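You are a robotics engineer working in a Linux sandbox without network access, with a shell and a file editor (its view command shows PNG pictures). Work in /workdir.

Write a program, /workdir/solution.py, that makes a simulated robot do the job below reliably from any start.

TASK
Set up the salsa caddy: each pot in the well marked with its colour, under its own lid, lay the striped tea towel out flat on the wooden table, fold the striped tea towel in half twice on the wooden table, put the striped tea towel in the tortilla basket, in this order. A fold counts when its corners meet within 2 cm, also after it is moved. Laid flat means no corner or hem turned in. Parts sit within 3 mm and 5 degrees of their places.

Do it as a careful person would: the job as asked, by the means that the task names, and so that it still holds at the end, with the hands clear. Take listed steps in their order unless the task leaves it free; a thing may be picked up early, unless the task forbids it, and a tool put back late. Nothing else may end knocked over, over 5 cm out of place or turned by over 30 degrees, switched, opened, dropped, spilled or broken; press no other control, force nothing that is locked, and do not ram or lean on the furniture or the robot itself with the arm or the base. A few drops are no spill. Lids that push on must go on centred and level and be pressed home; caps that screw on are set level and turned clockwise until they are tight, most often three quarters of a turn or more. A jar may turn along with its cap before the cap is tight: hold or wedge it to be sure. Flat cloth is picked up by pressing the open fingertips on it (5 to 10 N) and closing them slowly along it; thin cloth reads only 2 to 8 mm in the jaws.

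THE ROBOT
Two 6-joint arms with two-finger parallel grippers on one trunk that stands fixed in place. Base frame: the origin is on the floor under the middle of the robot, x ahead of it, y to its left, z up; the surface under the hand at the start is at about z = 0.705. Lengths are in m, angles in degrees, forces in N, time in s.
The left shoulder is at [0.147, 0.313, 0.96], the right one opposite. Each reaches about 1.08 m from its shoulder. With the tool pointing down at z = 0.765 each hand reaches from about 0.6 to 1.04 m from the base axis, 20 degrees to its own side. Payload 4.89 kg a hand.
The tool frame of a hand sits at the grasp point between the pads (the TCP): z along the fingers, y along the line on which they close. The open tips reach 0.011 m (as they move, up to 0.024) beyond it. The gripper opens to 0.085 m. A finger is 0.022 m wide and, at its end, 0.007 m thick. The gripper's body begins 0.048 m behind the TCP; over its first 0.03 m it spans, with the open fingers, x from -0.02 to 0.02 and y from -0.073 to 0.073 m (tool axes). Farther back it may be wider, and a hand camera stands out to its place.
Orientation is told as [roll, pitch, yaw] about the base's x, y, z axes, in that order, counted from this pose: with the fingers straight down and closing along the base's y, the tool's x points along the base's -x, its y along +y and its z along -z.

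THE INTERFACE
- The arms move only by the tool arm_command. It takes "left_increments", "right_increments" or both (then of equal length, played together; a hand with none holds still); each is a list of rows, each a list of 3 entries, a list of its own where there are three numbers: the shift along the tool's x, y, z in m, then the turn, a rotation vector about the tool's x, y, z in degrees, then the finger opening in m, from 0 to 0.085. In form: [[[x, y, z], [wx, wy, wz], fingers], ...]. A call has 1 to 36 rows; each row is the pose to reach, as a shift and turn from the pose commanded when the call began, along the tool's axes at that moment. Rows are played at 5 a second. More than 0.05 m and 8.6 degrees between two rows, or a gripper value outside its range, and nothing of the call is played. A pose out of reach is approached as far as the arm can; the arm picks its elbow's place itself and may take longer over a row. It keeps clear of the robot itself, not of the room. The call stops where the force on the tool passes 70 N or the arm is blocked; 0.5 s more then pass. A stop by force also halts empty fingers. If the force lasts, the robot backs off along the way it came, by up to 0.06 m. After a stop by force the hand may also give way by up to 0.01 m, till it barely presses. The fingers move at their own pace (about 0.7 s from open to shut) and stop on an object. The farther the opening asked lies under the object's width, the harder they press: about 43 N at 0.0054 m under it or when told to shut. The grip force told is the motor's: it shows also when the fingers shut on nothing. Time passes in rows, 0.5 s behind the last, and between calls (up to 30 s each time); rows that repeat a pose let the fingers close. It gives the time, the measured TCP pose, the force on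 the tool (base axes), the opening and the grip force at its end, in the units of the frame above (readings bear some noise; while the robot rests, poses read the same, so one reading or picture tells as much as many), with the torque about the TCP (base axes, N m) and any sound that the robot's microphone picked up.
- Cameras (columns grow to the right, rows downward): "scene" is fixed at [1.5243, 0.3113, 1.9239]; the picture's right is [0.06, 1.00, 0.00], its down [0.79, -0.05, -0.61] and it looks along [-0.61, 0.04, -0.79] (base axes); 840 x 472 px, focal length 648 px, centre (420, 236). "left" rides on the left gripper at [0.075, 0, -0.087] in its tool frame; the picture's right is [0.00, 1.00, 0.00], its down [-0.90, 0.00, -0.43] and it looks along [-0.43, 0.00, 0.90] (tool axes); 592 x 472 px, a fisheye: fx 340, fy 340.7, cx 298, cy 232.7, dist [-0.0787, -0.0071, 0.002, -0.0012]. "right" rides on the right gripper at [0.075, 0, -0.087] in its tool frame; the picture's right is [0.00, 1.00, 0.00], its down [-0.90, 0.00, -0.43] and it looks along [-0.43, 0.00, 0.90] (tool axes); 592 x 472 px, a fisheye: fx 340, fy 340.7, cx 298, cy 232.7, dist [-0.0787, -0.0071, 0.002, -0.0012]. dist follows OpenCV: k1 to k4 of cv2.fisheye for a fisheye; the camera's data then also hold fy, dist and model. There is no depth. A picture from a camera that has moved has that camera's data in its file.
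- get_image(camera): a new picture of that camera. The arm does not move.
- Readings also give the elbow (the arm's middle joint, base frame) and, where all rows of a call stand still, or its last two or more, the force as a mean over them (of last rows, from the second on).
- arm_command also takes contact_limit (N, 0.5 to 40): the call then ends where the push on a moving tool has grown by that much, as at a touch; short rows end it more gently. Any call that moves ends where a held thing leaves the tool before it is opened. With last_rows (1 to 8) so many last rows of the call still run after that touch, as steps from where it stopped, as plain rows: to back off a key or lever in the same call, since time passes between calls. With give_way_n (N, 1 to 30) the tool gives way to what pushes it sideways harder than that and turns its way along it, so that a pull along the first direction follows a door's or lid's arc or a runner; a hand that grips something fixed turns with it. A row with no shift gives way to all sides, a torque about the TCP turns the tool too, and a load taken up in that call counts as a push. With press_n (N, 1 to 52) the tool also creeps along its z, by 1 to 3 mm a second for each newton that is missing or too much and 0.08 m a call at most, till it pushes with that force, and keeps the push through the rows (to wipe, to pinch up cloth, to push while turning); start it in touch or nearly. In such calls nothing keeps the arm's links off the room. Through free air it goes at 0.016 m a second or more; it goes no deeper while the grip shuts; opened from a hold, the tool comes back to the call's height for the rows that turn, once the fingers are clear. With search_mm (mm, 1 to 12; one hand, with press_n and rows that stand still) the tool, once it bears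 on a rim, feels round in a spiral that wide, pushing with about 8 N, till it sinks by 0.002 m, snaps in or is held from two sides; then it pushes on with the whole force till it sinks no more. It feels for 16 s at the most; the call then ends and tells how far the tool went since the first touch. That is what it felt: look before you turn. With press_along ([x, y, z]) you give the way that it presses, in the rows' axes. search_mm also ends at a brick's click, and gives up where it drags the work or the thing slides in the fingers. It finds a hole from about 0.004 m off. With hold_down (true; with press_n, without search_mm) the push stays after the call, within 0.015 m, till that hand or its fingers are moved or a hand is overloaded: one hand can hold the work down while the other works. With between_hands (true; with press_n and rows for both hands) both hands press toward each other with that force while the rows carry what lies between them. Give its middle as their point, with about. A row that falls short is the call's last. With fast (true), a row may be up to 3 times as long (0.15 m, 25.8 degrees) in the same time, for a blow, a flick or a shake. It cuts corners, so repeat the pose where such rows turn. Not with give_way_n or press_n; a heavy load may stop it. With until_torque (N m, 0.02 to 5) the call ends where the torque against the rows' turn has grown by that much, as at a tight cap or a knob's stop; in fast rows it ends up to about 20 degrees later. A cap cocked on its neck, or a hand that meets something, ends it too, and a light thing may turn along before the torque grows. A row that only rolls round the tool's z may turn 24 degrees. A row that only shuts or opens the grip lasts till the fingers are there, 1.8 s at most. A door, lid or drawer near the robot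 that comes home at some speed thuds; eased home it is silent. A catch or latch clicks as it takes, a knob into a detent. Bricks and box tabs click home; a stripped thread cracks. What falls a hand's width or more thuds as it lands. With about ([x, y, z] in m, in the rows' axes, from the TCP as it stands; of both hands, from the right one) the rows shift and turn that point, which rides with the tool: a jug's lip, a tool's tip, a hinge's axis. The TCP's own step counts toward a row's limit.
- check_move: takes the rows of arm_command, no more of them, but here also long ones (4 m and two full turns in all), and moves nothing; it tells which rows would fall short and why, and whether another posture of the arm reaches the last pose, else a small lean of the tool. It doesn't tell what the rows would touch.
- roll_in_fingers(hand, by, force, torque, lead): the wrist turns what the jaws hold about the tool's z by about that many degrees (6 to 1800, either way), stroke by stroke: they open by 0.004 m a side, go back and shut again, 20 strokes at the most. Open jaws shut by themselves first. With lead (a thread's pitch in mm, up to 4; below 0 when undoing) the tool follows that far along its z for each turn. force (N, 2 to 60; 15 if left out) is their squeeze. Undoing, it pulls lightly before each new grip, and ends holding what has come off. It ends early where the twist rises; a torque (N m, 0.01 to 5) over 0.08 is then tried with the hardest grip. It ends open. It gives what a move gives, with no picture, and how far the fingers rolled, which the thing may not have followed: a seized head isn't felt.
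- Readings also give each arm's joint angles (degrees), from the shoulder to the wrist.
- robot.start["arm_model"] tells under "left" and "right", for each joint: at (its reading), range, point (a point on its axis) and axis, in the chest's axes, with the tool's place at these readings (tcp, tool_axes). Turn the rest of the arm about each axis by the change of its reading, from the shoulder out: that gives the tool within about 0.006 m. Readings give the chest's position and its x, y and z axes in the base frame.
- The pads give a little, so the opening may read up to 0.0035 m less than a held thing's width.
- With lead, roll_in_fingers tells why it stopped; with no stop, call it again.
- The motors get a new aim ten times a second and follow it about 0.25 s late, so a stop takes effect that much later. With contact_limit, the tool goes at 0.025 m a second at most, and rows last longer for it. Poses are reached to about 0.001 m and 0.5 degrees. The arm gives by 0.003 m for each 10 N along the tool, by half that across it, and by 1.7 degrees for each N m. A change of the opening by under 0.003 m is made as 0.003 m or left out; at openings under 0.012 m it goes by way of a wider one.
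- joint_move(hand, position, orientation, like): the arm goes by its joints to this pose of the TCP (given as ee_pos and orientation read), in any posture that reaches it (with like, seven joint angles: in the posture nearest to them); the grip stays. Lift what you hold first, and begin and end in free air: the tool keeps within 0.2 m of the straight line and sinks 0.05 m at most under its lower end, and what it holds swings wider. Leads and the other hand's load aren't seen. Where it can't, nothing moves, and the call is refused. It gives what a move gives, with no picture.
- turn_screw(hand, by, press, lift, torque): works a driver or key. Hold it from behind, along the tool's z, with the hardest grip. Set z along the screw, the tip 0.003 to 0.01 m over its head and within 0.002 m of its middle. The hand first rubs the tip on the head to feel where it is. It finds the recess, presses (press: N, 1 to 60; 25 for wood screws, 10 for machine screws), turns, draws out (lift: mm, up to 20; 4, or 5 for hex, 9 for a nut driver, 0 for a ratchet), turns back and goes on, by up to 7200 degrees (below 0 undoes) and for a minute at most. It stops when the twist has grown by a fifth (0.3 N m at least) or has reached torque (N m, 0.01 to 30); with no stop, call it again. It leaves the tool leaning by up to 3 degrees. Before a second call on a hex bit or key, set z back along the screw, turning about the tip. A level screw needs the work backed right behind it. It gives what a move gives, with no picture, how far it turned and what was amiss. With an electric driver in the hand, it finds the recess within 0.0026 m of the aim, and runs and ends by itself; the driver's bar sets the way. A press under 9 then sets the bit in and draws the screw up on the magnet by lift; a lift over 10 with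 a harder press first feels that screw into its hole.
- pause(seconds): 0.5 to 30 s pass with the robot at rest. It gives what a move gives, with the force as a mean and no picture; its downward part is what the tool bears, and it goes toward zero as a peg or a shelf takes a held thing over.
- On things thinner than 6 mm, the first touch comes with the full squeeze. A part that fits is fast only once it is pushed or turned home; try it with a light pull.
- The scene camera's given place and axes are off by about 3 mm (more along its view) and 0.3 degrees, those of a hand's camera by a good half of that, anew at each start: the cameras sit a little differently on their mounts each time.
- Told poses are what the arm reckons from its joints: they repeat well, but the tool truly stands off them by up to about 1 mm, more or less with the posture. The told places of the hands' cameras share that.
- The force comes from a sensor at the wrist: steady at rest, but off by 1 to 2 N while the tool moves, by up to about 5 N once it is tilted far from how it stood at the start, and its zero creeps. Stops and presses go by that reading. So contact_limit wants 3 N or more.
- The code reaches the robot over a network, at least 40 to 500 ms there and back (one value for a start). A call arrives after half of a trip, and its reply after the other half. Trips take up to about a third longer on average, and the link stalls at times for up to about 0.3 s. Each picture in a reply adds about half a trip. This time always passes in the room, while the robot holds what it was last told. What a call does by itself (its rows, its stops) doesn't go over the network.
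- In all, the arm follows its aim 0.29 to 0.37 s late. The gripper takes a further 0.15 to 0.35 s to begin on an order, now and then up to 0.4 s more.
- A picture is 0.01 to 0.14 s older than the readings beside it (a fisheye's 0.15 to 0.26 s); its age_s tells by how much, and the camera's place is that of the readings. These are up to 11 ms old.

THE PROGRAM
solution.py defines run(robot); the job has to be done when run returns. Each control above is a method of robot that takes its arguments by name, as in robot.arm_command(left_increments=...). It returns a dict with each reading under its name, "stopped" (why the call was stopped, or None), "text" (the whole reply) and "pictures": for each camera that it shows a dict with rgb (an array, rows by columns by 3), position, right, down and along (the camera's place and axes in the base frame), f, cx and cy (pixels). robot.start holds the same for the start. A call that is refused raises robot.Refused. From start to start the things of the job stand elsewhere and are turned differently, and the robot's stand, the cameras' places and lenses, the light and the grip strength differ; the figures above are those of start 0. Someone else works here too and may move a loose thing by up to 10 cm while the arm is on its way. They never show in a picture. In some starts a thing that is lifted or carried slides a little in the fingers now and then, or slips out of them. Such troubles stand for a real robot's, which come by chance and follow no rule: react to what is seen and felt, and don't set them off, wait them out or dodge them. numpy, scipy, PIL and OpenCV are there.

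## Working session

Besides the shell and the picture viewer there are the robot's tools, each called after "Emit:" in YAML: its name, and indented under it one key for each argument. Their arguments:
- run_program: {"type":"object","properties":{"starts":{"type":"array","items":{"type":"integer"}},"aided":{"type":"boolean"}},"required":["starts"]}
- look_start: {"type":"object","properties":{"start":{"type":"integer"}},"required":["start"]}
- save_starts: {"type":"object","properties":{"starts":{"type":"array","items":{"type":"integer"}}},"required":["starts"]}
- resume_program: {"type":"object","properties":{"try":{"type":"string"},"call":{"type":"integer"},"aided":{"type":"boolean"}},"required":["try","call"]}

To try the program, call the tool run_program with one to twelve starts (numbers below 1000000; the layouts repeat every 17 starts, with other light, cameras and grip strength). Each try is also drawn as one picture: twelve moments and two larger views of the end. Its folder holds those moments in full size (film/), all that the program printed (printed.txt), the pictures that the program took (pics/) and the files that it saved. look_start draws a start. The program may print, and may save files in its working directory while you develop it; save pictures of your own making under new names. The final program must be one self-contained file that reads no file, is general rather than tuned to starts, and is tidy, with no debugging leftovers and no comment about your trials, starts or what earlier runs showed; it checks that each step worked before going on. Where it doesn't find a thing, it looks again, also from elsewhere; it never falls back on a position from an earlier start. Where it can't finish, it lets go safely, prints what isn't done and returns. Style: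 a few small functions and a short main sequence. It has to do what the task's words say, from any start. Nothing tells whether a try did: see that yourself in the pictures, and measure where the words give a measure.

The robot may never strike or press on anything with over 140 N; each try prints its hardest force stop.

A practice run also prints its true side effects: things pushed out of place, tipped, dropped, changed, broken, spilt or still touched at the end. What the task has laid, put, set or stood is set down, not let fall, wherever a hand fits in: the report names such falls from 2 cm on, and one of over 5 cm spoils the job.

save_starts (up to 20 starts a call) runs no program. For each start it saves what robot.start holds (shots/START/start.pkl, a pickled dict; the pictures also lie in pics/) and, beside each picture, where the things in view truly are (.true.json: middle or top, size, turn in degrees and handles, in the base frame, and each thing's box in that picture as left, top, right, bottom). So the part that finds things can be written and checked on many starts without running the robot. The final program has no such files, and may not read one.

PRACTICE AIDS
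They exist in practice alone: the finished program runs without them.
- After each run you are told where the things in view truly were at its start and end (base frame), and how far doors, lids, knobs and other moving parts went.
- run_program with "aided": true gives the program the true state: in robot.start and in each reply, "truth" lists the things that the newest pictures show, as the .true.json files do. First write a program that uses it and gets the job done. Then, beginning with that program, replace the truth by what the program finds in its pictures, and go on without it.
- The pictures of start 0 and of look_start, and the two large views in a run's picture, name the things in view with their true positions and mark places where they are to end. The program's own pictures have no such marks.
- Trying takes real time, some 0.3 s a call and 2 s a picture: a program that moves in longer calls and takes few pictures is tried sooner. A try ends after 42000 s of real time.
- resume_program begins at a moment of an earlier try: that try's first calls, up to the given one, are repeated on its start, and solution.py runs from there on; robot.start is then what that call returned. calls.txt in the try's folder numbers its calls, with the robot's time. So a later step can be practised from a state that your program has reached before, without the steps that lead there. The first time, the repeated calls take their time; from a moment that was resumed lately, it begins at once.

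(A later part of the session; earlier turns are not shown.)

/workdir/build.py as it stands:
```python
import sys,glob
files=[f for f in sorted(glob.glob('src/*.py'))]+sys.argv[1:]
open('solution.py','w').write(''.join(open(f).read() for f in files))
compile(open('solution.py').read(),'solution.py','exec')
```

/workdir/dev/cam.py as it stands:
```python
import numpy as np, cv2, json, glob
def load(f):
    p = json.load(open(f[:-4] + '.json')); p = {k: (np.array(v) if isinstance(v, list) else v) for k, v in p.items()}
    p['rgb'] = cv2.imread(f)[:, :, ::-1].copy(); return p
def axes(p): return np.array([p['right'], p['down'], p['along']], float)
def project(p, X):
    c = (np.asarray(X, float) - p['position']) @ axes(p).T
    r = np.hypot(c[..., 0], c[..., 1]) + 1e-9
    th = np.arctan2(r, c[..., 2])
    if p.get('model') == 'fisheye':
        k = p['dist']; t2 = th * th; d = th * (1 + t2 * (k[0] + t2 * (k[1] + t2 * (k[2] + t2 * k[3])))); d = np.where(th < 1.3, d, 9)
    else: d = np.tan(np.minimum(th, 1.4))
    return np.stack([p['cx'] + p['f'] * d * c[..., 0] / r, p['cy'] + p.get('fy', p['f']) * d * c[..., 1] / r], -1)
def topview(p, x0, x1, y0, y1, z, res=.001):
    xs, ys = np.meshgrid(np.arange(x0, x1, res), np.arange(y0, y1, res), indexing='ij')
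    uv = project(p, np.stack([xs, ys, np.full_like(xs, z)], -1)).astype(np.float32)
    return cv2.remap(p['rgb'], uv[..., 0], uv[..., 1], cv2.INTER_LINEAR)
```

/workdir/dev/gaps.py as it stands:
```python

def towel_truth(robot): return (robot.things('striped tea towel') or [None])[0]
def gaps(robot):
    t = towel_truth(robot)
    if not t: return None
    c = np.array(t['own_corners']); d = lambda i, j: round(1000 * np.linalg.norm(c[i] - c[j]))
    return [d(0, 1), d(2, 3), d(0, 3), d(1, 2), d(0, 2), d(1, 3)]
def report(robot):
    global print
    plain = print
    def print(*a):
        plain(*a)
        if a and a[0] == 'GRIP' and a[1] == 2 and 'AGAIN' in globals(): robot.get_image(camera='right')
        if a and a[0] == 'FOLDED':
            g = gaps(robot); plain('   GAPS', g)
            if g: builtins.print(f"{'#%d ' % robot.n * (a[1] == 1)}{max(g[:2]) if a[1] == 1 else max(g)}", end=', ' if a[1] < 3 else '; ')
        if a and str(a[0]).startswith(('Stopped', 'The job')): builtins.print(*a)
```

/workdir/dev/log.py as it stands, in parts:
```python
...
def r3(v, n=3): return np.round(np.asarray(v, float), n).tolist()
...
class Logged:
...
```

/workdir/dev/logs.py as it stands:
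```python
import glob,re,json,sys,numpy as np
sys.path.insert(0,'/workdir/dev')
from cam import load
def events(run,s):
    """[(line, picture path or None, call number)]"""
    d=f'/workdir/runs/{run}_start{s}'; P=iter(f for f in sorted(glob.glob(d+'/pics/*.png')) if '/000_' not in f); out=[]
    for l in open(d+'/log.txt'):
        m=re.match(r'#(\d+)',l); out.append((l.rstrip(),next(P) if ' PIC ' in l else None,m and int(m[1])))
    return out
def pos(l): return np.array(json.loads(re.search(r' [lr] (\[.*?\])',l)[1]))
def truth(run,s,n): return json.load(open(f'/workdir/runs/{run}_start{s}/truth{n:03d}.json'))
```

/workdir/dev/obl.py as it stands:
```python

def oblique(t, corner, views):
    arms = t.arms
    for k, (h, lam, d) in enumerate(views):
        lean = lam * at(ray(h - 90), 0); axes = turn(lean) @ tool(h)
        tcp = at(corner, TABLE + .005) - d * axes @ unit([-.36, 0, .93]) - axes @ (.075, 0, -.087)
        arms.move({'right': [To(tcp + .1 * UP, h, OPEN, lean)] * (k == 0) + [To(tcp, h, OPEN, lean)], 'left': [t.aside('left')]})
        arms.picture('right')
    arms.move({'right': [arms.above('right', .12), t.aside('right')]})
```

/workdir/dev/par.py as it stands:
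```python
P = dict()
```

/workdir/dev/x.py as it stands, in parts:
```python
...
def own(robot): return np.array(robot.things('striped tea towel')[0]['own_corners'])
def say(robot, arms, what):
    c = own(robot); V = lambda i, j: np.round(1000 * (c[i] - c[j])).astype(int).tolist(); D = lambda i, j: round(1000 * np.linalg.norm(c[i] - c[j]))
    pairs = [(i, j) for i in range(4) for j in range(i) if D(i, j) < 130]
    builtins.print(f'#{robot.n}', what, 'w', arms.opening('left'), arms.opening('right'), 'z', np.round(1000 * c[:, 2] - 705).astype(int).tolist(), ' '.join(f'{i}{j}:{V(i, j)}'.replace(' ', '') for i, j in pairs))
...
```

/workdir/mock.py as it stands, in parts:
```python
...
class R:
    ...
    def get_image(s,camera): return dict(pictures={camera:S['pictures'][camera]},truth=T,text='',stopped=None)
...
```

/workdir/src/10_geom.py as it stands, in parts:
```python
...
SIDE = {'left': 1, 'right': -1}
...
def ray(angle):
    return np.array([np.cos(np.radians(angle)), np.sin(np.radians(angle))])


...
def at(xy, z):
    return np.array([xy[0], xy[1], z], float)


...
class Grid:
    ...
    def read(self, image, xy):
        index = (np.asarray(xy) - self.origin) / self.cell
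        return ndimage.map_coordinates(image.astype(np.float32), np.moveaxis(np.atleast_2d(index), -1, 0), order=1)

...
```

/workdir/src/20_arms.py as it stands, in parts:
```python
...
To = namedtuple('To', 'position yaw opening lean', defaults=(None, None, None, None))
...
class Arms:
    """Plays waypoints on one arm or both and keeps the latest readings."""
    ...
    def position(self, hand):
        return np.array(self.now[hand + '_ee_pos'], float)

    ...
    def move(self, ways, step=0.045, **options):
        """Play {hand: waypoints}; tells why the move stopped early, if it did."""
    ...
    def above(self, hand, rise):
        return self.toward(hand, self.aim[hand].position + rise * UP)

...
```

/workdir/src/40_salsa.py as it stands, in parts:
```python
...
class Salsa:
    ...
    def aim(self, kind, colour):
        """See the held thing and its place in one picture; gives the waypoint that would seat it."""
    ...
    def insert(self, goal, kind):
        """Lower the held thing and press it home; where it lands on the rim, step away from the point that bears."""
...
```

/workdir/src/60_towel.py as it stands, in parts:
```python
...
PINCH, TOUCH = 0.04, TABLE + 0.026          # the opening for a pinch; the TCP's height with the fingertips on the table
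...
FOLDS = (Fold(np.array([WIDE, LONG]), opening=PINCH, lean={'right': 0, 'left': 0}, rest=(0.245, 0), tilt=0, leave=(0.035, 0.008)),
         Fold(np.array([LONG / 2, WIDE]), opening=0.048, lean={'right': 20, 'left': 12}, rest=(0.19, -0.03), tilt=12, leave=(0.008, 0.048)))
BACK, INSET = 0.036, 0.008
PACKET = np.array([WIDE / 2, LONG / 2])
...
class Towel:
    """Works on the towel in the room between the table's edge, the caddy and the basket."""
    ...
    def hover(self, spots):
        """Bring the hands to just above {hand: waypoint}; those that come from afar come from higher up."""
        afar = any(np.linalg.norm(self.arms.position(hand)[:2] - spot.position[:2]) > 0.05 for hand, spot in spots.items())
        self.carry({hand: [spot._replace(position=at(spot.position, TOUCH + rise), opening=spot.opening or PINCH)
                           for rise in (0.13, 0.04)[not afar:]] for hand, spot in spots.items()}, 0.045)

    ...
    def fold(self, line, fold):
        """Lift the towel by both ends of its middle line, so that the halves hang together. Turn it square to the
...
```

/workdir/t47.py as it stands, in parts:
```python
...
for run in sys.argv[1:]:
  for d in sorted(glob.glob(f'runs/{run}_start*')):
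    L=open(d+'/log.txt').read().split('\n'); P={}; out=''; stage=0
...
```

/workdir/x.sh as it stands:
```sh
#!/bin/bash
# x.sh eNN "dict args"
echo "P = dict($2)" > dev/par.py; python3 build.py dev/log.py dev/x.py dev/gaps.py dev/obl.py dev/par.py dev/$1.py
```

View /workdir/viz/a.png

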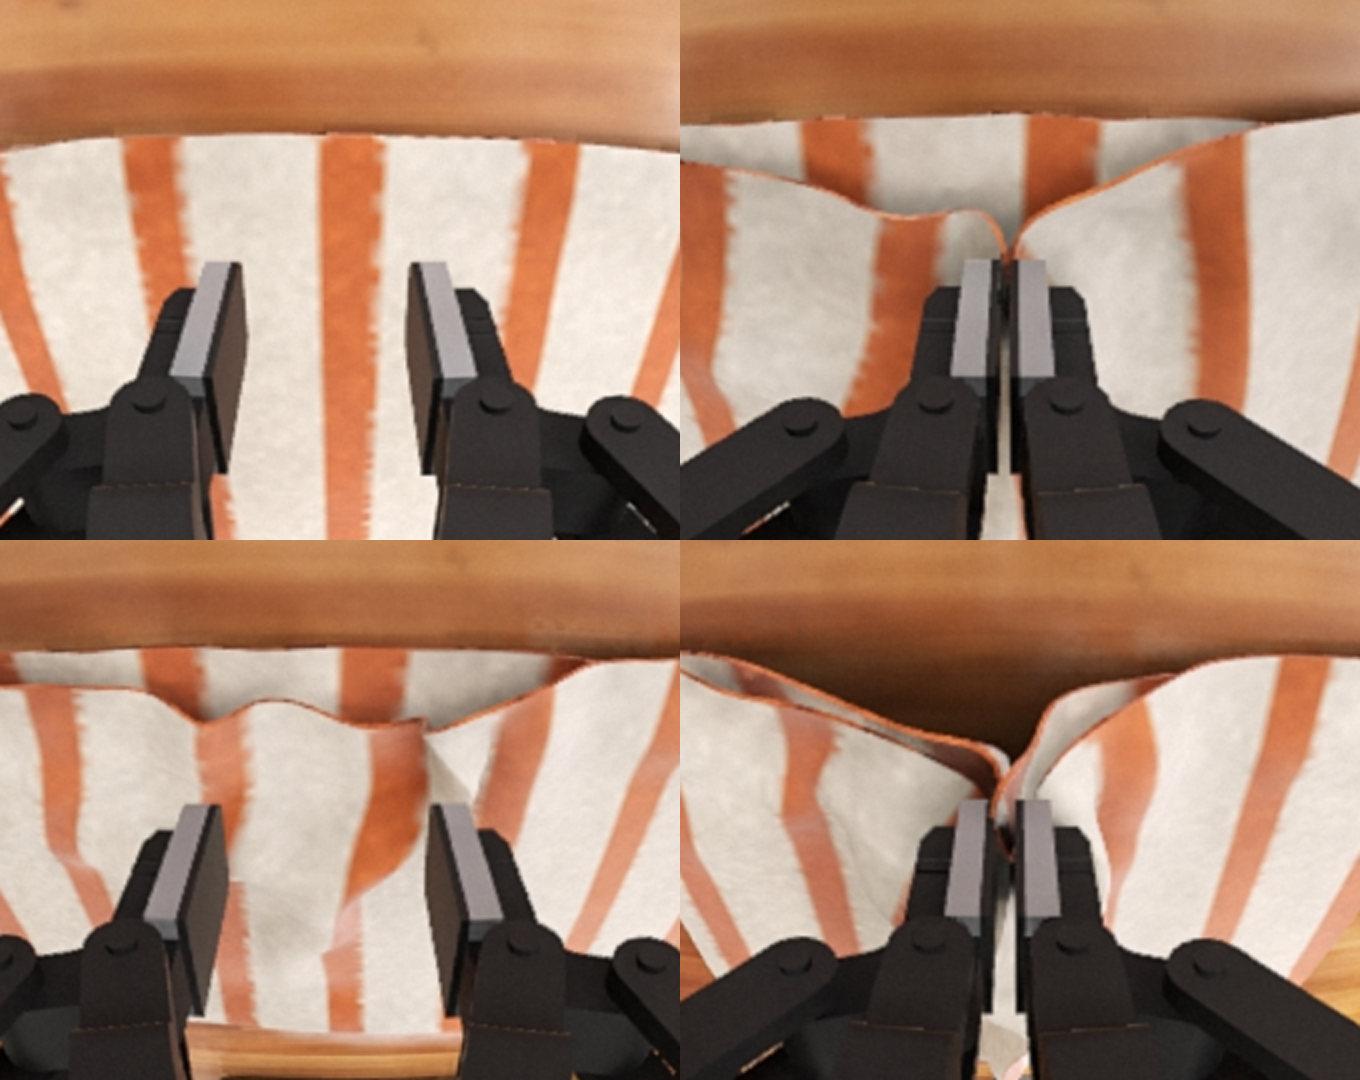

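```bash
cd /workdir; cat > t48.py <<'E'
import sys,glob; sys.path.insert(0,'dev')
from logs import *
import cv2
run=sys.argv[1]; ims=[]
for d in sorted(glob.glob(f'runs/{run}_start*')):
    s=d.split('start')[1]; E=events(run,s)
    for i,(l,p,n) in enumerate(E):
        if l.startswith('GRIP 2'):
            ps=[[(p,n) for l,p,n in E[:i] if p][-1]]+[(p,n) for l,p,n in E[i:] if p][:1]
            for p,n in ps:
                im=cv2.imread(p)[150:400,110:490].copy(); cv2.putText(im,f'{s}#{n}',(2,14),0,.5,(0,0,255)); ims.append(im)
ims+=[0*ims[0]]*(-len(ims)%4); cv2.imwrite('viz/a.png',np.vstack([np.hstack(ims[i:i+4]) for i in range(0,len(ims),4)]))
E
python3 t48.py 080
```

```text
(no output)
```

View /workdir/viz/a.png

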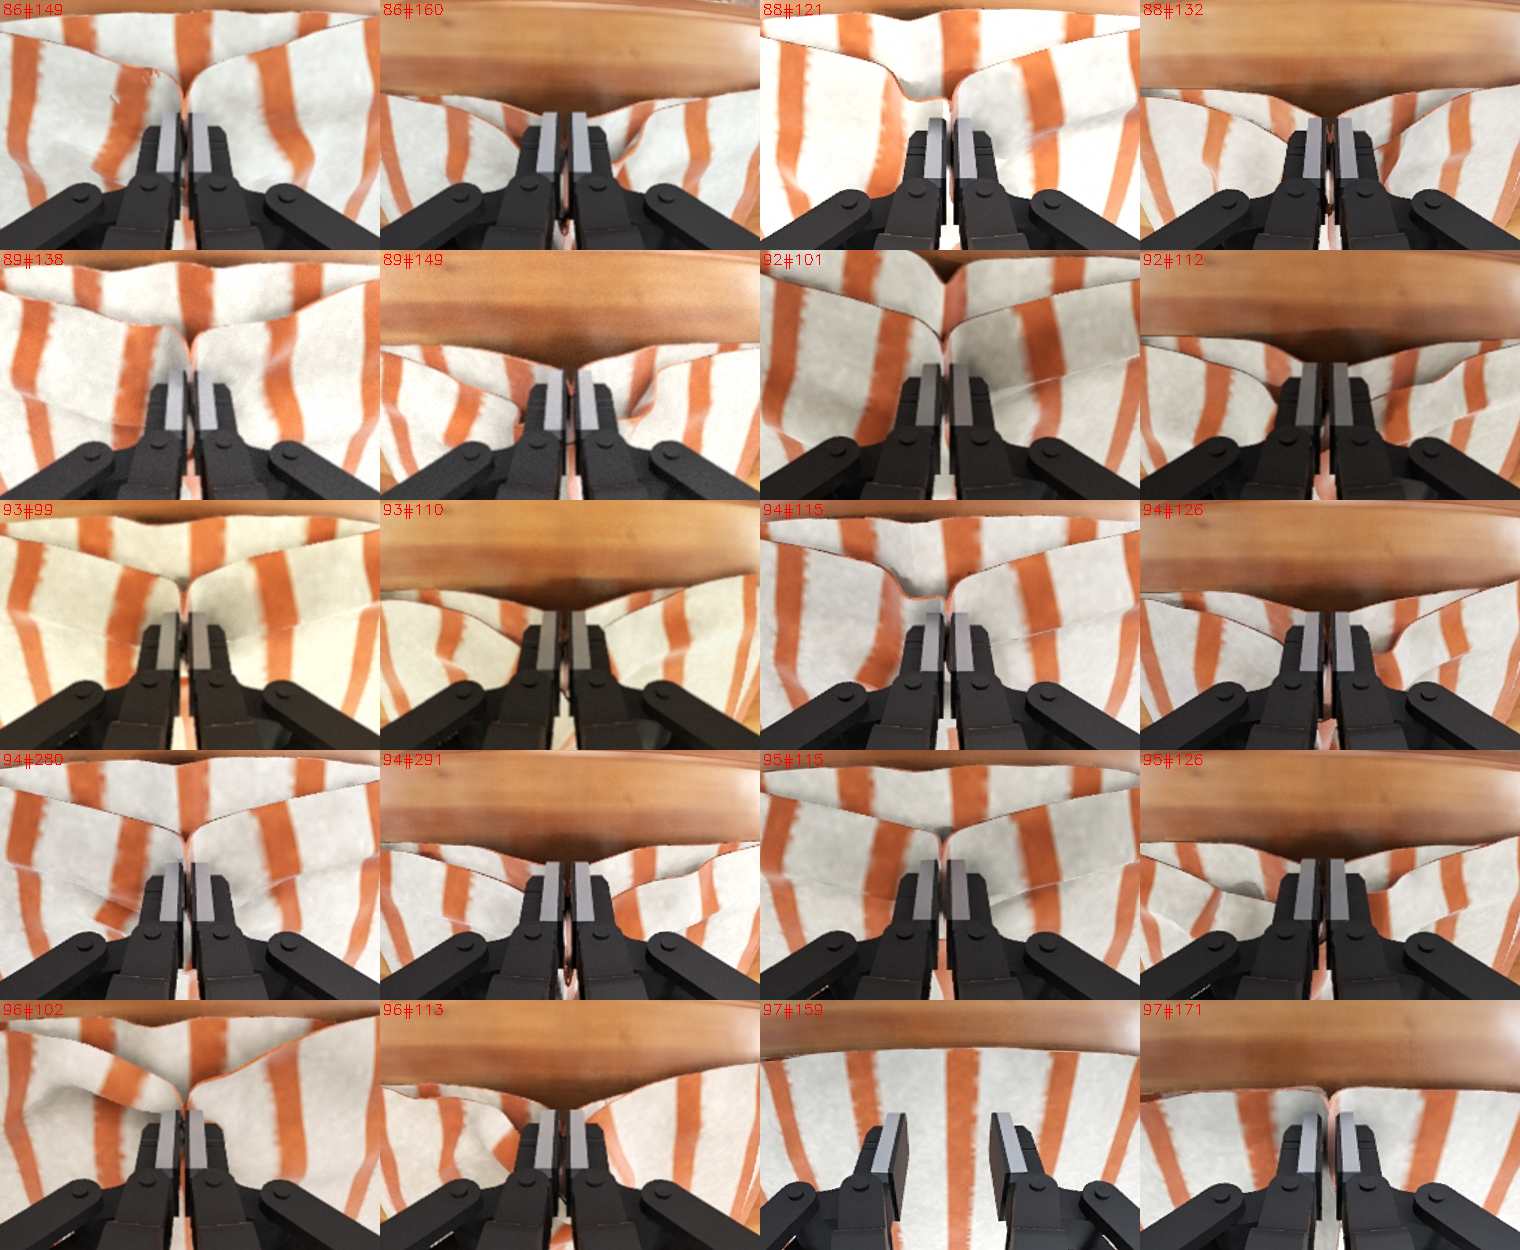

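```bash
cd /workdir; head -3 runs/081_start96/calls.txt; grep -n "" runs/081_start96/calls.txt | sed -n '105,110p' | cut -c1-150; wc -l runs/081_start96/calls.txt
python3 - <<'E'
s=open('src/60_towel.py').read()
s=s.replace("lean={'right': 20, 'left': 12}","lean={'right': 0, 'left': 12}").replace("BACK, INSET = 0.036, 0.008","BACK, INSET = 0.047, 0.0005")
open('src/60_towel.py','w').write(s)
E
cat > dev/e60.py <<'E'
def run(robot):
    robot = Logged(robot); robot.start.setdefault('pictures', {}); [robot.start['pictures'].setdefault(h, None) for h in SIDE]; arms = Arms(robot)
    t = Towel.__new__(Towel); t.arms, t.holding, t.edge, t.y = arms, set(), .3858, .169
    arms.aim['right'] = arms.aim['right']._replace(opening=0)
    hem, spine, way = np.array([.4273, .170 + P.get('dy', 0)]), np.array([.6348, .1725]), ray(0)
    M = lambda *w, **k: arms.move({'right': list(w)}, **k)
    M(arms.above('right', .008), To(at(hem + P['back'] * way, TOUCH + .012)), To(at(hem + P['back'] * way, TOUCH + P.get('low', .004))), step=.005); say(robot, arms, 'shifted')
    if P.get('press'):
        M(To(), To(), press_n=P['press']); M(*[To(opening=o) for o in P['open']], press_n=P['press']); M(arms.above('right', .035))
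    else:
        M(To(opening=.02)); M(arms.above('right', .035))
    pinch = t.pinch
    def shown(spots, *a, **k):
        t.hover(spots); robot.get_image(camera='right'); say(robot, arms, 'before')
        r = pinch(spots, *a, **k); robot.get_image(camera='right'); say(robot, arms, f'pinched {r3(own(robot)[:, 1] - arms.position("right")[1])}'); return r
    t.pinch = shown
    carry = t.carry
    def told(w, step=.035):
        carry(w, step)
        if t.holding:
            say(robot, arms, 'carried')
            if not P.get('land'): robot.get_image(camera='right'); raise TimeUp
    t.carry = told
    try: t.fold((hem + P.get('inset', .0005) * way, spine), FOLDS[1]); say(robot, arms, f'crest {t.crest}')
    except TimeUp: pass
E
./x.sh e60 "back=.045"
```

```text
1 2.4 s arm_command
2 3.4 s arm_command
3 3.6 s get_image
105:105 231.0 s arm_command
106:106 232.2 s arm_command
107:107 234.6 s arm_command
108:108 236.3 s arm_command
109:109 238.3 s arm_command
110:110 238.5 s get_image
135 runs/081_start96/calls.txt
```

Emit:
resume_program:
  try: "081_start96"
  call: 108
  aided: true

```text
start 96: the program ran to its end; ended at 261 s after 14 calls; force stops 0; side effects: taco towel is still touched; picture: runs/082_start96/film.png
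truly, at the start (base frame, m): salsa pot middle [0.735, 0.58, 0.738], turned -90.0 degrees; salsa lid middle [0.624, 0.459, 0.728], turned -40.0 degrees; salsa pot middle [0.766, 0.445, 0.735], turned 34.0 degrees; salsa lid middle [0.621, 0.712, 0.726], turned -20.0 degrees; salsa pot middle [0.726, 0.699, 0.738], turned -149.0 degrees; salsa lid middle [0.639, 0.58, 0.728], turned -90.0 degrees; striped tea towel middle [0.569, 0.256, 0.729], its own corners [[0.554, 0.218, 0.706], [0.563, 0.37, 0.706], [0.601, 0.304, 0.706], [0.604, 0.1, 0.706]], 22% lying open; wooden table top [0.736, -0.087, 0.705], turned 0.0 degrees; tortilla basket top [0.876, 0.24, 0.709], turned -90.0 degrees; salsa caddy middle [0.517, 0.57, 0.717], turned -90.0 degrees; salsa pot board middle [0.687, 0.58, 0.709], turned -90.0 degrees; teal gym shorts middle [0.52, -0.233, 0.74], its own corners (two of the hem, then the upper outer ends) [[0.569, -0.244, 0.706], [0.564, -0.127, 0.706], [0.453, -0.114, 0.71], [0.43, -0.262, 0.707]], the middle of its top edge [0.499, -0.156, 0.706], 18% lying open; coffee mill crank middle [0.74, -0.287, 0.903], turned to 0.0 degrees (shut 0.0, open 360.0); coffee mill middle [0.74, -0.22, 0.788], turned -90.0 degrees; coffee mill drawer middle [0.718, -0.22, 0.737], slid to 0.0 (shut 0.0, open 0.075); coffee pad middle [0.85, -0.125, 0.723], turned 0.0 degrees
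truly, at the end (base frame, m): salsa pot middle [0.735, 0.58, 0.738], turned -90.0 degrees; salsa lid middle [0.624, 0.459, 0.728], turned -40.0 degrees; salsa pot middle [0.766, 0.445, 0.735], turned 34.0 degrees; salsa lid middle [0.621, 0.712, 0.726], turned -20.0 degrees; salsa pot middle [0.726, 0.699, 0.738], turned -149.0 degrees; salsa lid middle [0.639, 0.58, 0.728], turned -90.0 degrees; striped tea towel middle [0.336, 0.137, 0.709], its own corners [[0.343, 0.036, 0.631], [0.345, 0.039, 0.645], [0.339, 0.026, 0.65], [0.341, 0.037, 0.632]], 8% lying open; wooden table top [0.736, -0.087, 0.705], turned 0.0 degrees; tortilla basket top [0.876, 0.24, 0.709], turned -90.0 degrees; teal gym shorts middle [0.52, -0.233, 0.74], its own corners (two of the hem, then the upper outer ends) [[0.569, -0.244, 0.706], [0.564, -0.126, 0.706], [0.453, -0.114, 0.71], [0.43, -0.262, 0.707]], the middle of its top edge [0.499, -0.156, 0.706], 18% lying open; salsa caddy middle [0.517, 0.57, 0.717], turned -90.0 degrees
truly, parts that move: coffee mill crank turns from 0 (shut) to 360 (open) degrees: 0 at the start, 0 to 0 on the way, 0 at the end; coffee mill drawer slides from 0 (shut) to 75 (open) mm: 0 at the start, 0 to 0 on the way, 0 at the end
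#1 shifted w 0.0485 0.002 z [3, 1, 6, 1] 10:[-4,24,-2] 32:[14,19,-5]
#5 before w 0.0485 0.0399 z [3, 1, 5, 1] 10:[-5,23,-2] 32:[14,18,-4]
#12 pinched [-0.137, -0.12, 0.114, 0.134] w 0.0036 0.0033 z [2, 2, 6, 1] 10:[0,17,0] 32:[11,20,-5]
#13 carried w 0.0036 0.0033 z [-73, -60, -55, -73] 10:[2,3,13] 20:[-3,-10,18] 21:[-5,-13,5] 30:[-1,1,0] 31:[-3,-2,-13] 32:[2,11,-18]
```

```bash
cd /workdir; cat > t49.py <<'E'
import cv2,numpy as np,sys,glob
ims=[cv2.resize(cv2.imread(f)[130:400,130:470],None,fx=1.5,fy=1.5,interpolation=cv2.INTER_CUBIC) for r in sys.argv[1:] for f in sorted(glob.glob(f'runs/{r}_start*/pics/*_right.png'))[-3:]]
cv2.imwrite('viz/a.png',np.vstack([np.hstack(ims[i:i+3]) for i in range(0,len(ims),3)]))
E
python3 t49.py 082
```

```text
(no output)
```

View /workdir/viz/a.png

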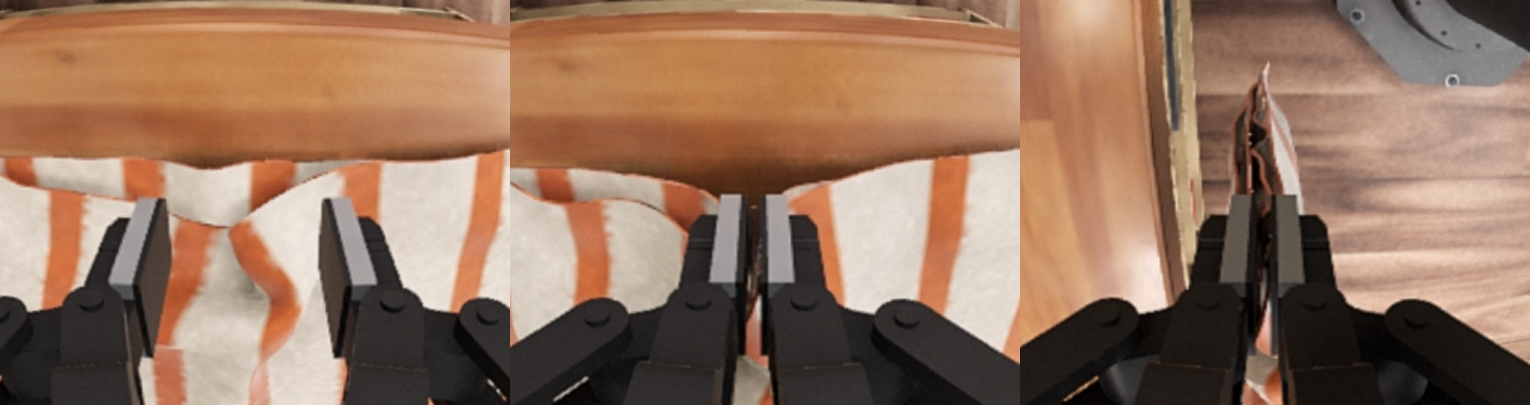

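```bash
cd /workdir; awk '/^FOLDED 1/{f=1} f' runs/080_start90/log.txt | sed -E 's/ t=[0-9]+\/[0-9]+//; s/open [0-9.]+ //' | head -42 | cut -c1-170; for s in 86 89; do grep -B4 -A3 "^AGAIN" runs/080_start$s/log.txt | cut -c1-140; done; python3 - <<'E'
import sys; sys.path.insert(0,'/workdir/dev')
from logs import *
import cv2
E=[(p,n) for l,p,n in events('080',90) if p and 104<n<140]
cv2.imwrite('/workdir/viz/a.png',np.vstack([np.hstack([cv2.putText(cv2.imread(p)[60:400,100:500].copy(),str(n),(2,14),0,.5,(0,0,255)) for p,n in E[i:i+4]]) for i in (0,4)]))
E
```

```text
FOLDED 1 [0.224, 0.318] 0.98
   GAPS [3, 3, 316, 316, 318, 314]
#106 l [0.5798,0.1205,0.7701] o=[0.2,11.9,-0.2] F=[-0.2,0.4,1.1] w=0.0484 g=0.1  
#106 r [0.3971,0.1209,0.7705] o=[-0.4,0.2,-0.2] F=[0.2,-0.1,0.4] w=0.032 g=0.1  
#107 PIC left
   STEP -0.0005 0.77
#108 PIC right
   STEP -0.0035 0.76
   STEP 0.0 0.79
#109 r [0.3938,0.1213,0.7701] o=[-0.3,0.1,-0.2] F=[-0.1,-0.4,0.4] w=0.032 g=0.0  
#110 r [0.394,0.1215,0.7314] o=[-0.3,0.1,-0.2] F=[-0.6,-0.5,2.3] w=0.032 g=0.0 {'contact_limit': 4} stopped in row 10 (right hand): the force on the tool changed by as mu
#111 r [0.3936,0.1211,0.7311] o=[-0.2,0.1,-0.2] F=[-0.3,-0.3,4.4] w=0.032 g=0.3 {'press_n': 5} 
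#112 r [0.3939,0.1216,0.7321] o=[-0.3,-0.1,-0.2] F=[-0.3,0.3,5.4] w=0.0108 g=0.7 {'press_n': 5} 
   TOWEL [[0.372,-0.026,0.708],[0.371,-0.024,0.709],[0.372,0.269,0.71],[0.373,0.268,0.708]] top 0.722
#113 r [0.394,0.1205,0.7329] o=[-0.3,0.0,-0.2] F=[-0.2,0.1,0.3] w=0.004 g=44.1  
   TOWEL [[0.37,-0.022,0.708],[0.368,-0.021,0.708],[0.369,0.264,0.71],[0.37,0.263,0.708]] top 0.724
TOP 0.004 [0.3739, 0.121] [0.5804, 0.1205]
#114 r [0.4208,0.1194,0.7427] o=[0.1,0.1,-0.2] F=[-0.9,0.0,-0.2] w=0.004 g=43.8  
   TOWEL [[0.376,-0.014,0.708],[0.375,-0.011,0.708],[0.373,0.254,0.71],[0.375,0.253,0.708]] top 0.733
#115 PIC right
   STEP -0.0145 0.05
LOST IN FOLD
#116 l [0.4521,0.5395,1.0797] o=[-0.1,-0.2,-0.1] F=[-0.4,0.5,0.0] w=0.0852 g=0.1  
   TOWEL [[0.376,-0.014,0.708],[0.375,-0.011,0.708],[0.374,0.254,0.71],[0.375,0.253,0.708]] top 0.733
#117 r [0.4555,-0.3007,1.0787] o=[0.1,0.4,-0.1] F=[0.3,0.0,-0.3] w=0.0852 g=0.1  
   TOWEL [[0.377,-0.019,0.708],[0.376,-0.017,0.709],[0.375,0.261,0.71],[0.376,0.259,0.708]] top 0.732
#118 l [0.5115,0.1202,1.1587] o=[0.3,-0.2,-0.1] F=[-0.3,-0.2,-0.3] w=0.0852 g=0.0  
#118 r [0.456,-0.3007,1.0786] o=[-0.1,0.4,-0.1] F=[0.0,0.1,-0.2] w=0.0852 g=0.1  
#119 PIC left
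#120 l [0.511,0.1163,1.0034] o=[0.1,-0.1,-0.1] F=[0.0,0.1,0.3] w=0.0852 g=0.1  
#120 r [0.4559,-0.3008,1.0789] o=[-0.1,0.4,-0.1] F=[0.3,0.1,-0.1] w=0.0852 g=0.1  
#121 PIC left
FOLDED 2 [0.224, 0.316] 0.92
   GAPS [2, 3, 278, 278, 280, 276]
#122 l [0.5885,0.1224,0.7709] o=[0.1,12.2,0.2] F=[-0.1,0.4,0.7] w=0.048 g=0.1  
#122 r [0.4092,0.1203,0.7712] o=[-0.1,0.3,-0.2] F=[0.4,-0.2,0.0] w=0.032 g=0.1  
#123 PIC left
   STEP 0.0 0.79
#124 PIC right
   STEP -0.003 0.46
   STEP 0.003 0.82
#125 r [0.4064,0.1174,0.7711] o=[0.0,0.3,-0.2] F=[-0.1,0.4,0.5] w=0.032 g=0.0  
#185 t=416/3670 r [0.6866,-0.0081,0.7355] o=[12.3,0.4,89.9] F=[-0.3,-0.1,0.3] w=0.0452 g=0.1 {'contact_limit': 6} 
#186 t=418/3692 l [0.6732,0.1894,0.7371] o=[12.5,11.6,92.6] F=[1.5,-0.3,-0.4] w=0.0035 g=33.0  
#186 t=418/3692 r [0.6731,-0.0086,0.7355] o=[12.3,0.3,89.9] F=[0.4,0.2,0.0] w=0.0009 g=33.7  
   TOWEL [[0.529,-0.003,0.706],[0.528,0.005,0.706],[0.531,-0.007,0.711],[0.526,-0.009,0.71]] open 0.25 top 0.73
AGAIN 0.005 0.0009 0.0035
#187 t=423/3801 l [0.9098,0.1881,0.7454] o=[-17.4,11.6,86.7] F=[-1.2,-1.0,0.3] w=0.0032 g=33.4  
#187 t=423/3801 r [0.9097,-0.008,0.7443] o=[-17.0,0.1,89.8] F=[0.4,0.3,-0.3] w=0.0003 g=33.6  
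   TOWEL [[0.762,0.01,0.71],[0.762,0.016,0.71],[0.766,0.004,0.717],[0.759,0.004,0.716]] open 0.25 top 0.735
#174 t=384/4000 r [0.6363,0.0396,0.7356] o=[12.0,0.5,89.9] F=[-0.2,0.6,0.1] w=0.0447 g=0.1 {'contact_limit': 6} 
#175 t=385/4028 l [0.6214,0.2363,0.736] o=[12.3,11.6,92.4] F=[0.7,0.2,-0.5] w=0.0032 g=40.2  
#175 t=385/4028 r [0.6223,0.0391,0.7365] o=[12.0,0.5,89.9] F=[0.2,0.7,0.4] w=0.0008 g=41.1  
   TOWEL [[0.474,0.038,0.708],[0.475,0.046,0.706],[0.48,0.04,0.714],[0.472,0.035,0.71]] open 0.25 top 0.723
AGAIN 0.005 0.0008 0.0032
#176 t=390/4120 l [0.8553,0.2345,0.7447] o=[-17.2,11.5,86.4] F=[0.3,1.8,1.4] w=0.0032 g=41.1  
#176 t=390/4120 r [0.856,0.0397,0.7451] o=[-17.0,0.5,89.8] F=[0.7,-0.8,-0.6] w=0.0005 g=40.0  
   TOWEL [[0.691,0.066,0.712],[0.694,0.071,0.71],[0.724,0.044,0.717],[0.691,0.062,0.716]] open 0.26 top 0.733
```

View /workdir/viz/a.png

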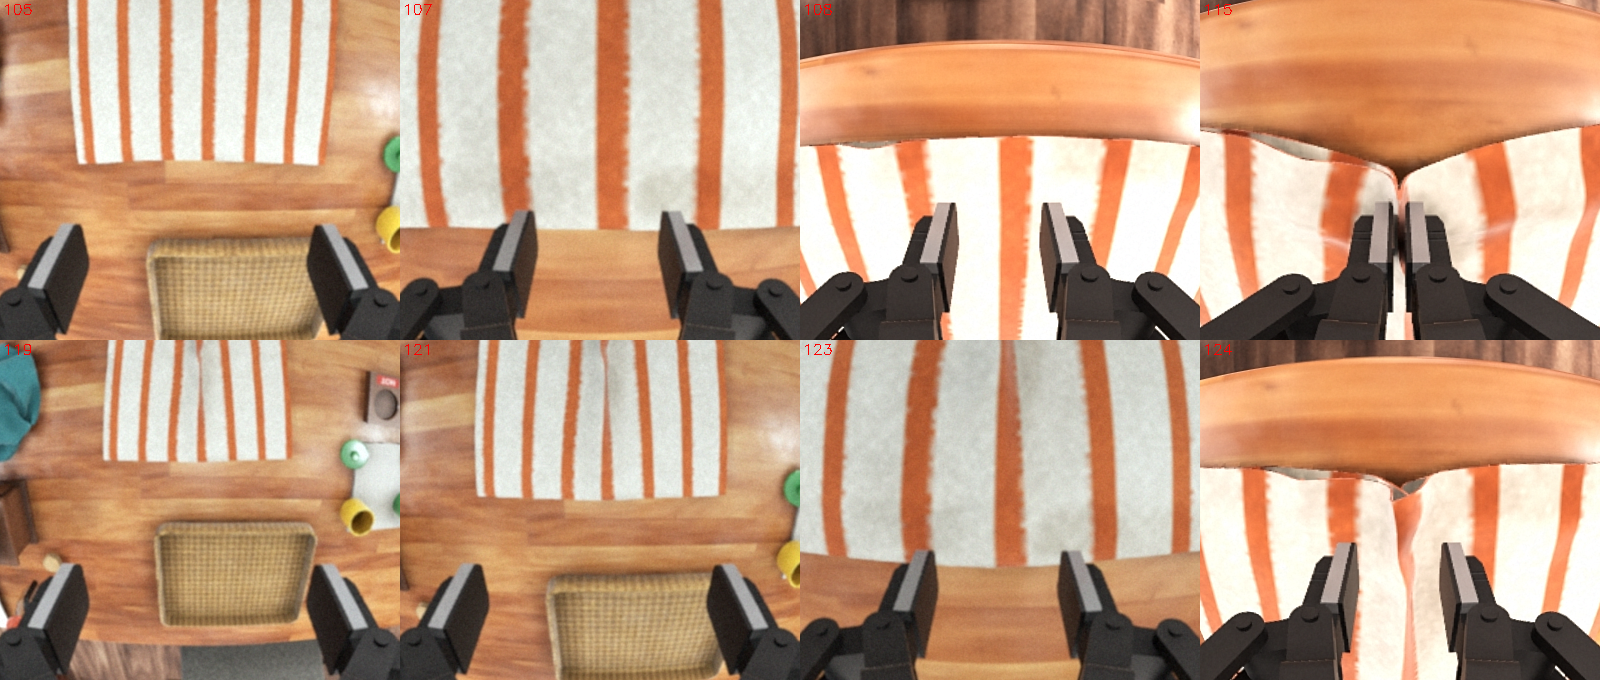

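```bash
cd /workdir; ./x.sh e60 "back=.046,low=.005,press=5,open=(.01,.023,.04,.06,.06)"
```

```text
(no output)
```

Emit:
resume_program:
  try: "081_start96"
  call: 108
  aided: true

```text
start 96: the program ran to its end; ended at 265 s after 15 calls; force stops 0; side effects: taco towel is still touched; picture: runs/083_start96/film.png
truly, at the start (base frame, m): salsa pot middle [0.735, 0.58, 0.738], turned -90.0 degrees; salsa lid middle [0.624, 0.459, 0.728], turned -40.0 degrees; salsa pot middle [0.766, 0.445, 0.735], turned 34.0 degrees; salsa lid middle [0.621, 0.712, 0.726], turned -20.0 degrees; salsa pot middle [0.726, 0.699, 0.738], turned -149.0 degrees; salsa lid middle [0.639, 0.58, 0.728], turned -90.0 degrees; striped tea towel middle [0.569, 0.256, 0.729], its own corners [[0.554, 0.218, 0.706], [0.563, 0.37, 0.706], [0.601, 0.304, 0.706], [0.604, 0.1, 0.706]], 22% lying open; wooden table top [0.736, -0.087, 0.705], turned 0.0 degrees; tortilla basket top [0.876, 0.24, 0.709], turned -90.0 degrees; salsa caddy middle [0.517, 0.57, 0.717], turned -90.0 degrees; salsa pot board middle [0.687, 0.58, 0.709], turned -90.0 degrees; teal gym shorts middle [0.52, -0.233, 0.74], its own corners (two of the hem, then the upper outer ends) [[0.569, -0.244, 0.706], [0.564, -0.127, 0.706], [0.453, -0.114, 0.71], [0.43, -0.262, 0.707]], the middle of its top edge [0.499, -0.156, 0.706], 18% lying open; coffee mill crank middle [0.74, -0.287, 0.903], turned to 0.0 degrees (shut 0.0, open 360.0); coffee mill middle [0.74, -0.22, 0.788], turned -90.0 degrees; coffee mill drawer middle [0.718, -0.22, 0.737], slid to 0.0 (shut 0.0, open 0.075); coffee pad middle [0.85, -0.125, 0.723], turned 0.0 degrees
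truly, at the end (base frame, m): salsa pot middle [0.735, 0.58, 0.738], turned -90.0 degrees; salsa lid middle [0.624, 0.459, 0.728], turned -40.0 degrees; salsa pot middle [0.766, 0.445, 0.735], turned 34.0 degrees; salsa lid middle [0.621, 0.712, 0.726], turned -20.0 degrees; salsa pot middle [0.726, 0.699, 0.738], turned -149.0 degrees; salsa lid middle [0.639, 0.58, 0.728], turned -90.0 degrees; striped tea towel middle [0.336, 0.141, 0.708], its own corners [[0.332, 0.036, 0.633], [0.334, 0.039, 0.649], [0.316, 0.052, 0.624], [0.328, 0.038, 0.635]], 8% lying open; wooden table top [0.736, -0.087, 0.705], turned 0.0 degrees; tortilla basket top [0.876, 0.24, 0.709], turned -90.0 degrees; teal gym shorts middle [0.52, -0.233, 0.74], its own corners (two of the hem, then the upper outer ends) [[0.569, -0.244, 0.706], [0.564, -0.126, 0.706], [0.453, -0.114, 0.71], [0.43, -0.262, 0.707]], the middle of its top edge [0.499, -0.156, 0.706], 18% lying open; salsa caddy middle [0.517, 0.57, 0.717], turned -90.0 degrees
truly, parts that move: coffee mill crank turns from 0 (shut) to 360 (open) degrees: 0 at the start, 0 to 0 on the way, 0 at the end; coffee mill drawer slides from 0 (shut) to 75 (open) mm: 0 at the start, 0 to 0 on the way, 0 at the end
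#1 shifted w 0.0485 0.002 z [3, 1, 5, 1] 10:[-4,24,-2] 32:[14,20,-4]
#6 before w 0.0485 0.0399 z [3, 1, 6, 1] 10:[-4,22,-2] 32:[14,19,-5]
#13 pinched [-0.136, -0.119, 0.122, 0.136] w 0.004 0.0026 z [2, 3, 5, 1] 10:[-1,17,1] 32:[10,14,-4]
#14 carried w 0.004 0.0026 z [-72, -56, -81, -71] 10:[3,4,16] 20:[-18,16,-9] 21:[-21,12,-25] 30:[-4,3,1] 31:[-7,-1,-15] 32:[14,-13,10]
```

```bash
cd /workdir; ./x.sh e60 "back=.046,low=.005,press=5,open=(.01,.022,.022)"
```

```text
(no output)
```

Emit:
resume_program:
  try: "081_start96"
  call: 108
  aided: true

```text
start 96: the program ran to its end; ended at 263 s after 15 calls; force stops 0; side effects: taco towel is still touched; picture: runs/084_start96/film.png
truly, at the start (base frame, m): salsa pot middle [0.735, 0.58, 0.738], turned -90.0 degrees; salsa lid middle [0.624, 0.459, 0.728], turned -40.0 degrees; salsa pot middle [0.766, 0.445, 0.735], turned 34.0 degrees; salsa lid middle [0.621, 0.712, 0.726], turned -20.0 degrees; salsa pot middle [0.726, 0.699, 0.738], turned -149.0 degrees; salsa lid middle [0.639, 0.58, 0.728], turned -90.0 degrees; striped tea towel middle [0.569, 0.256, 0.729], its own corners [[0.554, 0.218, 0.706], [0.563, 0.37, 0.706], [0.601, 0.304, 0.706], [0.604, 0.1, 0.706]], 22% lying open; wooden table top [0.736, -0.087, 0.705], turned 0.0 degrees; tortilla basket top [0.876, 0.24, 0.709], turned -90.0 degrees; salsa caddy middle [0.517, 0.57, 0.717], turned -90.0 degrees; salsa pot board middle [0.687, 0.58, 0.709], turned -90.0 degrees; teal gym shorts middle [0.52, -0.233, 0.74], its own corners (two of the hem, then the upper outer ends) [[0.569, -0.244, 0.706], [0.564, -0.127, 0.706], [0.453, -0.114, 0.71], [0.43, -0.262, 0.707]], the middle of its top edge [0.499, -0.156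, 0.706], 18% lying open; coffee mill crank middle [0.74, -0.287, 0.903], turned to 0.0 degrees (shut 0.0, open 360.0); coffee mill middle [0.74, -0.22, 0.788], turned -90.0 degrees; coffee mill drawer middle [0.718, -0.22, 0.737], slid to 0.0 (shut 0.0, open 0.075); coffee pad middle [0.85, -0.125, 0.723], turned 0.0 degrees
truly, at the end (base frame, m): salsa pot middle [0.735, 0.58, 0.738], turned -90.0 degrees; salsa lid middle [0.624, 0.459, 0.728], turned -40.0 degrees; salsa pot middle [0.766, 0.445, 0.735], turned 34.0 degrees; salsa lid middle [0.621, 0.712, 0.726], turned -20.0 degrees; salsa pot middle [0.726, 0.699, 0.738], turned -149.0 degrees; salsa lid middle [0.639, 0.58, 0.728], turned -90.0 degrees; striped tea towel middle [0.336, 0.14, 0.709], its own corners [[0.327, 0.035, 0.633], [0.333, 0.046, 0.644], [0.31, 0.037, 0.639], [0.324, 0.038, 0.635]], 8% lying open; wooden table top [0.736, -0.087, 0.705], turned 0.0 degrees; tortilla basket top [0.876, 0.24, 0.709], turned -90.0 degrees; teal gym shorts middle [0.52, -0.233, 0.74], its own corners (two of the hem, then the upper outer ends) [[0.569, -0.244, 0.706], [0.564, -0.126, 0.706], [0.453, -0.114, 0.71], [0.43, -0.262, 0.707]], the middle of its top edge [0.499, -0.156, 0.706], 18% lying open; salsa caddy middle [0.517, 0.57, 0.717], turned -90.0 degrees
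truly, parts that move: coffee mill crank turns from 0 (shut) to 360 (open) degrees: 0 at the start, 0 to 0 on the way, 0 at the end; coffee mill drawer slides from 0 (shut) to 75 (open) mm: 0 at the start, 0 to 0 on the way, 0 at the end
#1 shifted w 0.0485 0.002 z [3, 1, 5, 1] 10:[-4,24,-2] 32:[14,20,-4]
#6 before w 0.0485 0.0396 z [3, 1, 6, 1] 10:[-5,24,-2] 32:[14,18,-5]
#13 pinched [-0.136, -0.116, 0.12, 0.136] w 0.0036 0.0026 z [2, 3, 6, 1] 10:[-2,20,1] 32:[11,16,-5]
#14 carried w 0.0036 0.0026 z [-72, -61, -66, -70] 10:[5,10,11] 20:[-15,0,6] 21:[-20,-10,-5] 30:[-5,2,2] 31:[-10,-8,-9] 32:[10,2,-4]
```

```bash
cd /workdir; python3 t49.py 083 084
```

```text
(no output)
```

View /workdir/viz/a.png

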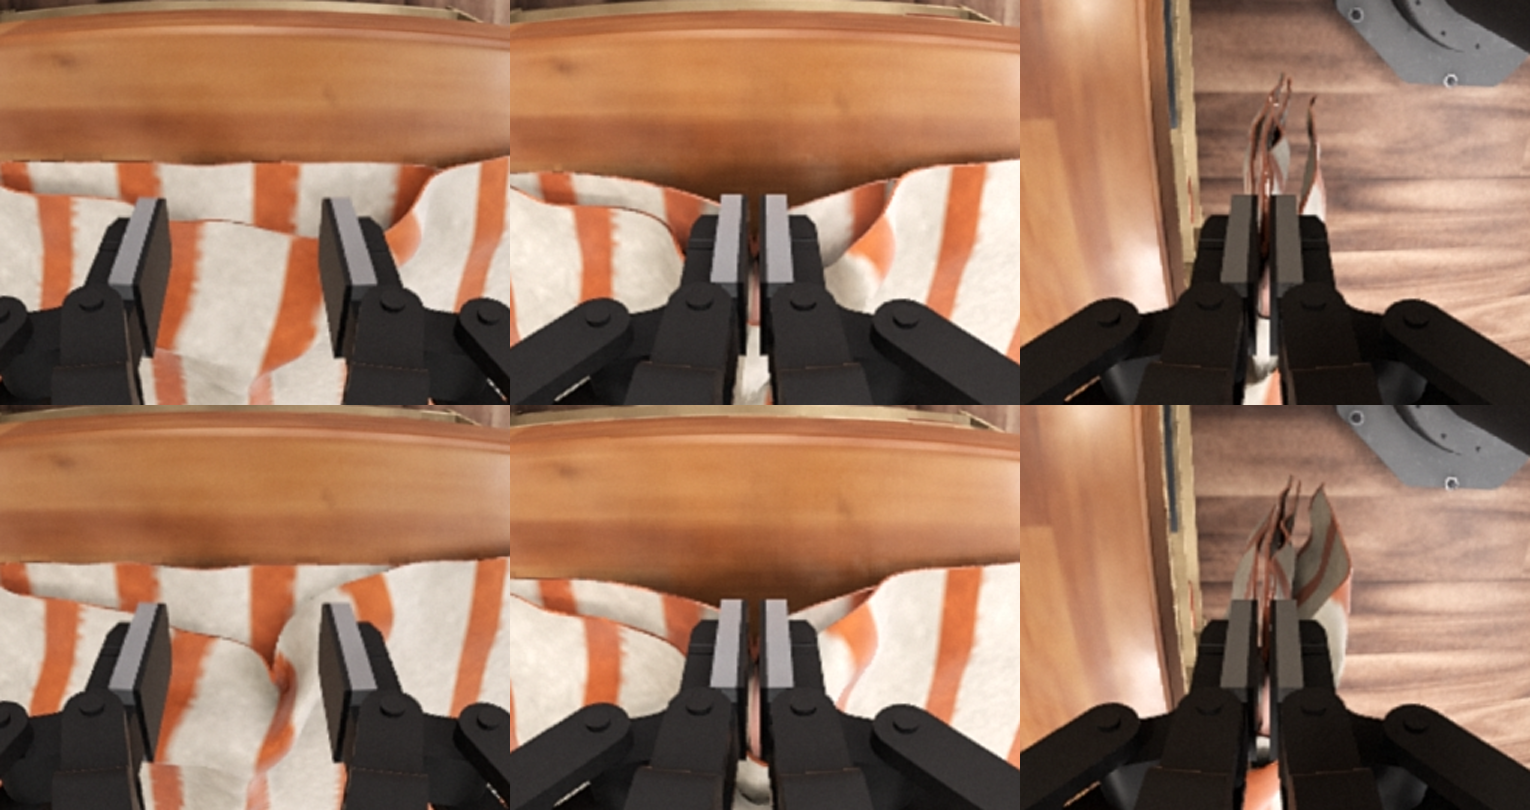

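```bash
cd /workdir; ls runs | tail -4; diff dev/old60e.py src/60_towel.py
```

```text
081_start96
082_start96
083_start96
084_start96
8c8
< Fold.__doc__ = """The towel's size before; the far hand's opening and its lean away from the near one; where the hands set
---
> Fold.__doc__ = """The towel's size before; the far hand's opening and how each hand leans away from the other; where the hands set
10,11c10,12
< FOLDS = (Fold(np.array([WIDE, LONG]), opening=PINCH, lean=0, rest=(0.245, 0), tilt=0, leave=(0.035, 0.008)),
<          Fold(np.array([LONG / 2, WIDE]), opening=0.048, lean=12, rest=(0.19, -0.03), tilt=12, leave=(0.008, 0.048)))
---
> FOLDS = (Fold(np.array([WIDE, LONG]), opening=PINCH, lean={'right': 0, 'left': 0}, rest=(0.245, 0), tilt=0, leave=(0.035, 0.008)),
>          Fold(np.array([LONG / 2, WIDE]), opening=0.048, lean={'right': 0, 'left': 12}, rest=(0.19, -0.03), tilt=12, leave=(0.008, 0.048)))
> BACK, INSET = 0.047, 0.0005
18c19
<                       chain([0, tilt, 0], max(side, 0) * fold.lean * at(ray(angle + 90), 0)))
---
>                       chain([0, tilt, 0], side * fold.lean[hand] * at(ray(angle + 90), 0)))
304c305
<                     'left': To(spine, yaw, FOLDS[1].opening, FOLDS[1].lean * at(ray(yaw + 90), 0))})
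---
>                     'left': To(spine, yaw, FOLDS[1].opening, FOLDS[1].lean['left'] * at(ray(yaw + 90), 0))})
310,313c311
<         if arms.opening('right') > 0.004:
<             self.holding = {'right'}
<             return hem + 0.02 * way, spine
<         arms.move({'right': [arms.above('right', 0.008), To(at(hem + 0.047 * way, TOUCH + 0.012))]}, step=0.005)
---
>         arms.move({'right': [arms.above('right', 0.008), To(at(hem + (BACK + 0.002) * way, TOUCH + 0.012))]}, step=0.005)
316c314
<         arms.move({'right': [To(at(hem + 0.049 * way, TOUCH + rise)) for rise in (0.012, 0.005)]}, step=0.005)
---
>         arms.move({'right': [To(at(hem + BACK * way, TOUCH + rise)) for rise in (0.012, 0.005)]}, step=0.005)
320c318
<         return hem + 0.0015 * way, spine
---
>         return hem + INSET * way, spine
388c386
<         way = ((-0.16, 0.085, 0), (-0.07, 0.09, 0), (0.005, 0.05, -10), (0.04, 0.03, -17), (0.06, 0.014, -17))
---
>         way = ((-0.16, 0.085, 0), (-0.07, 0.1, 0), (0.015, 0.085, -12), (0.045, 0.05, -17), (0.062, 0.014, -17))
```

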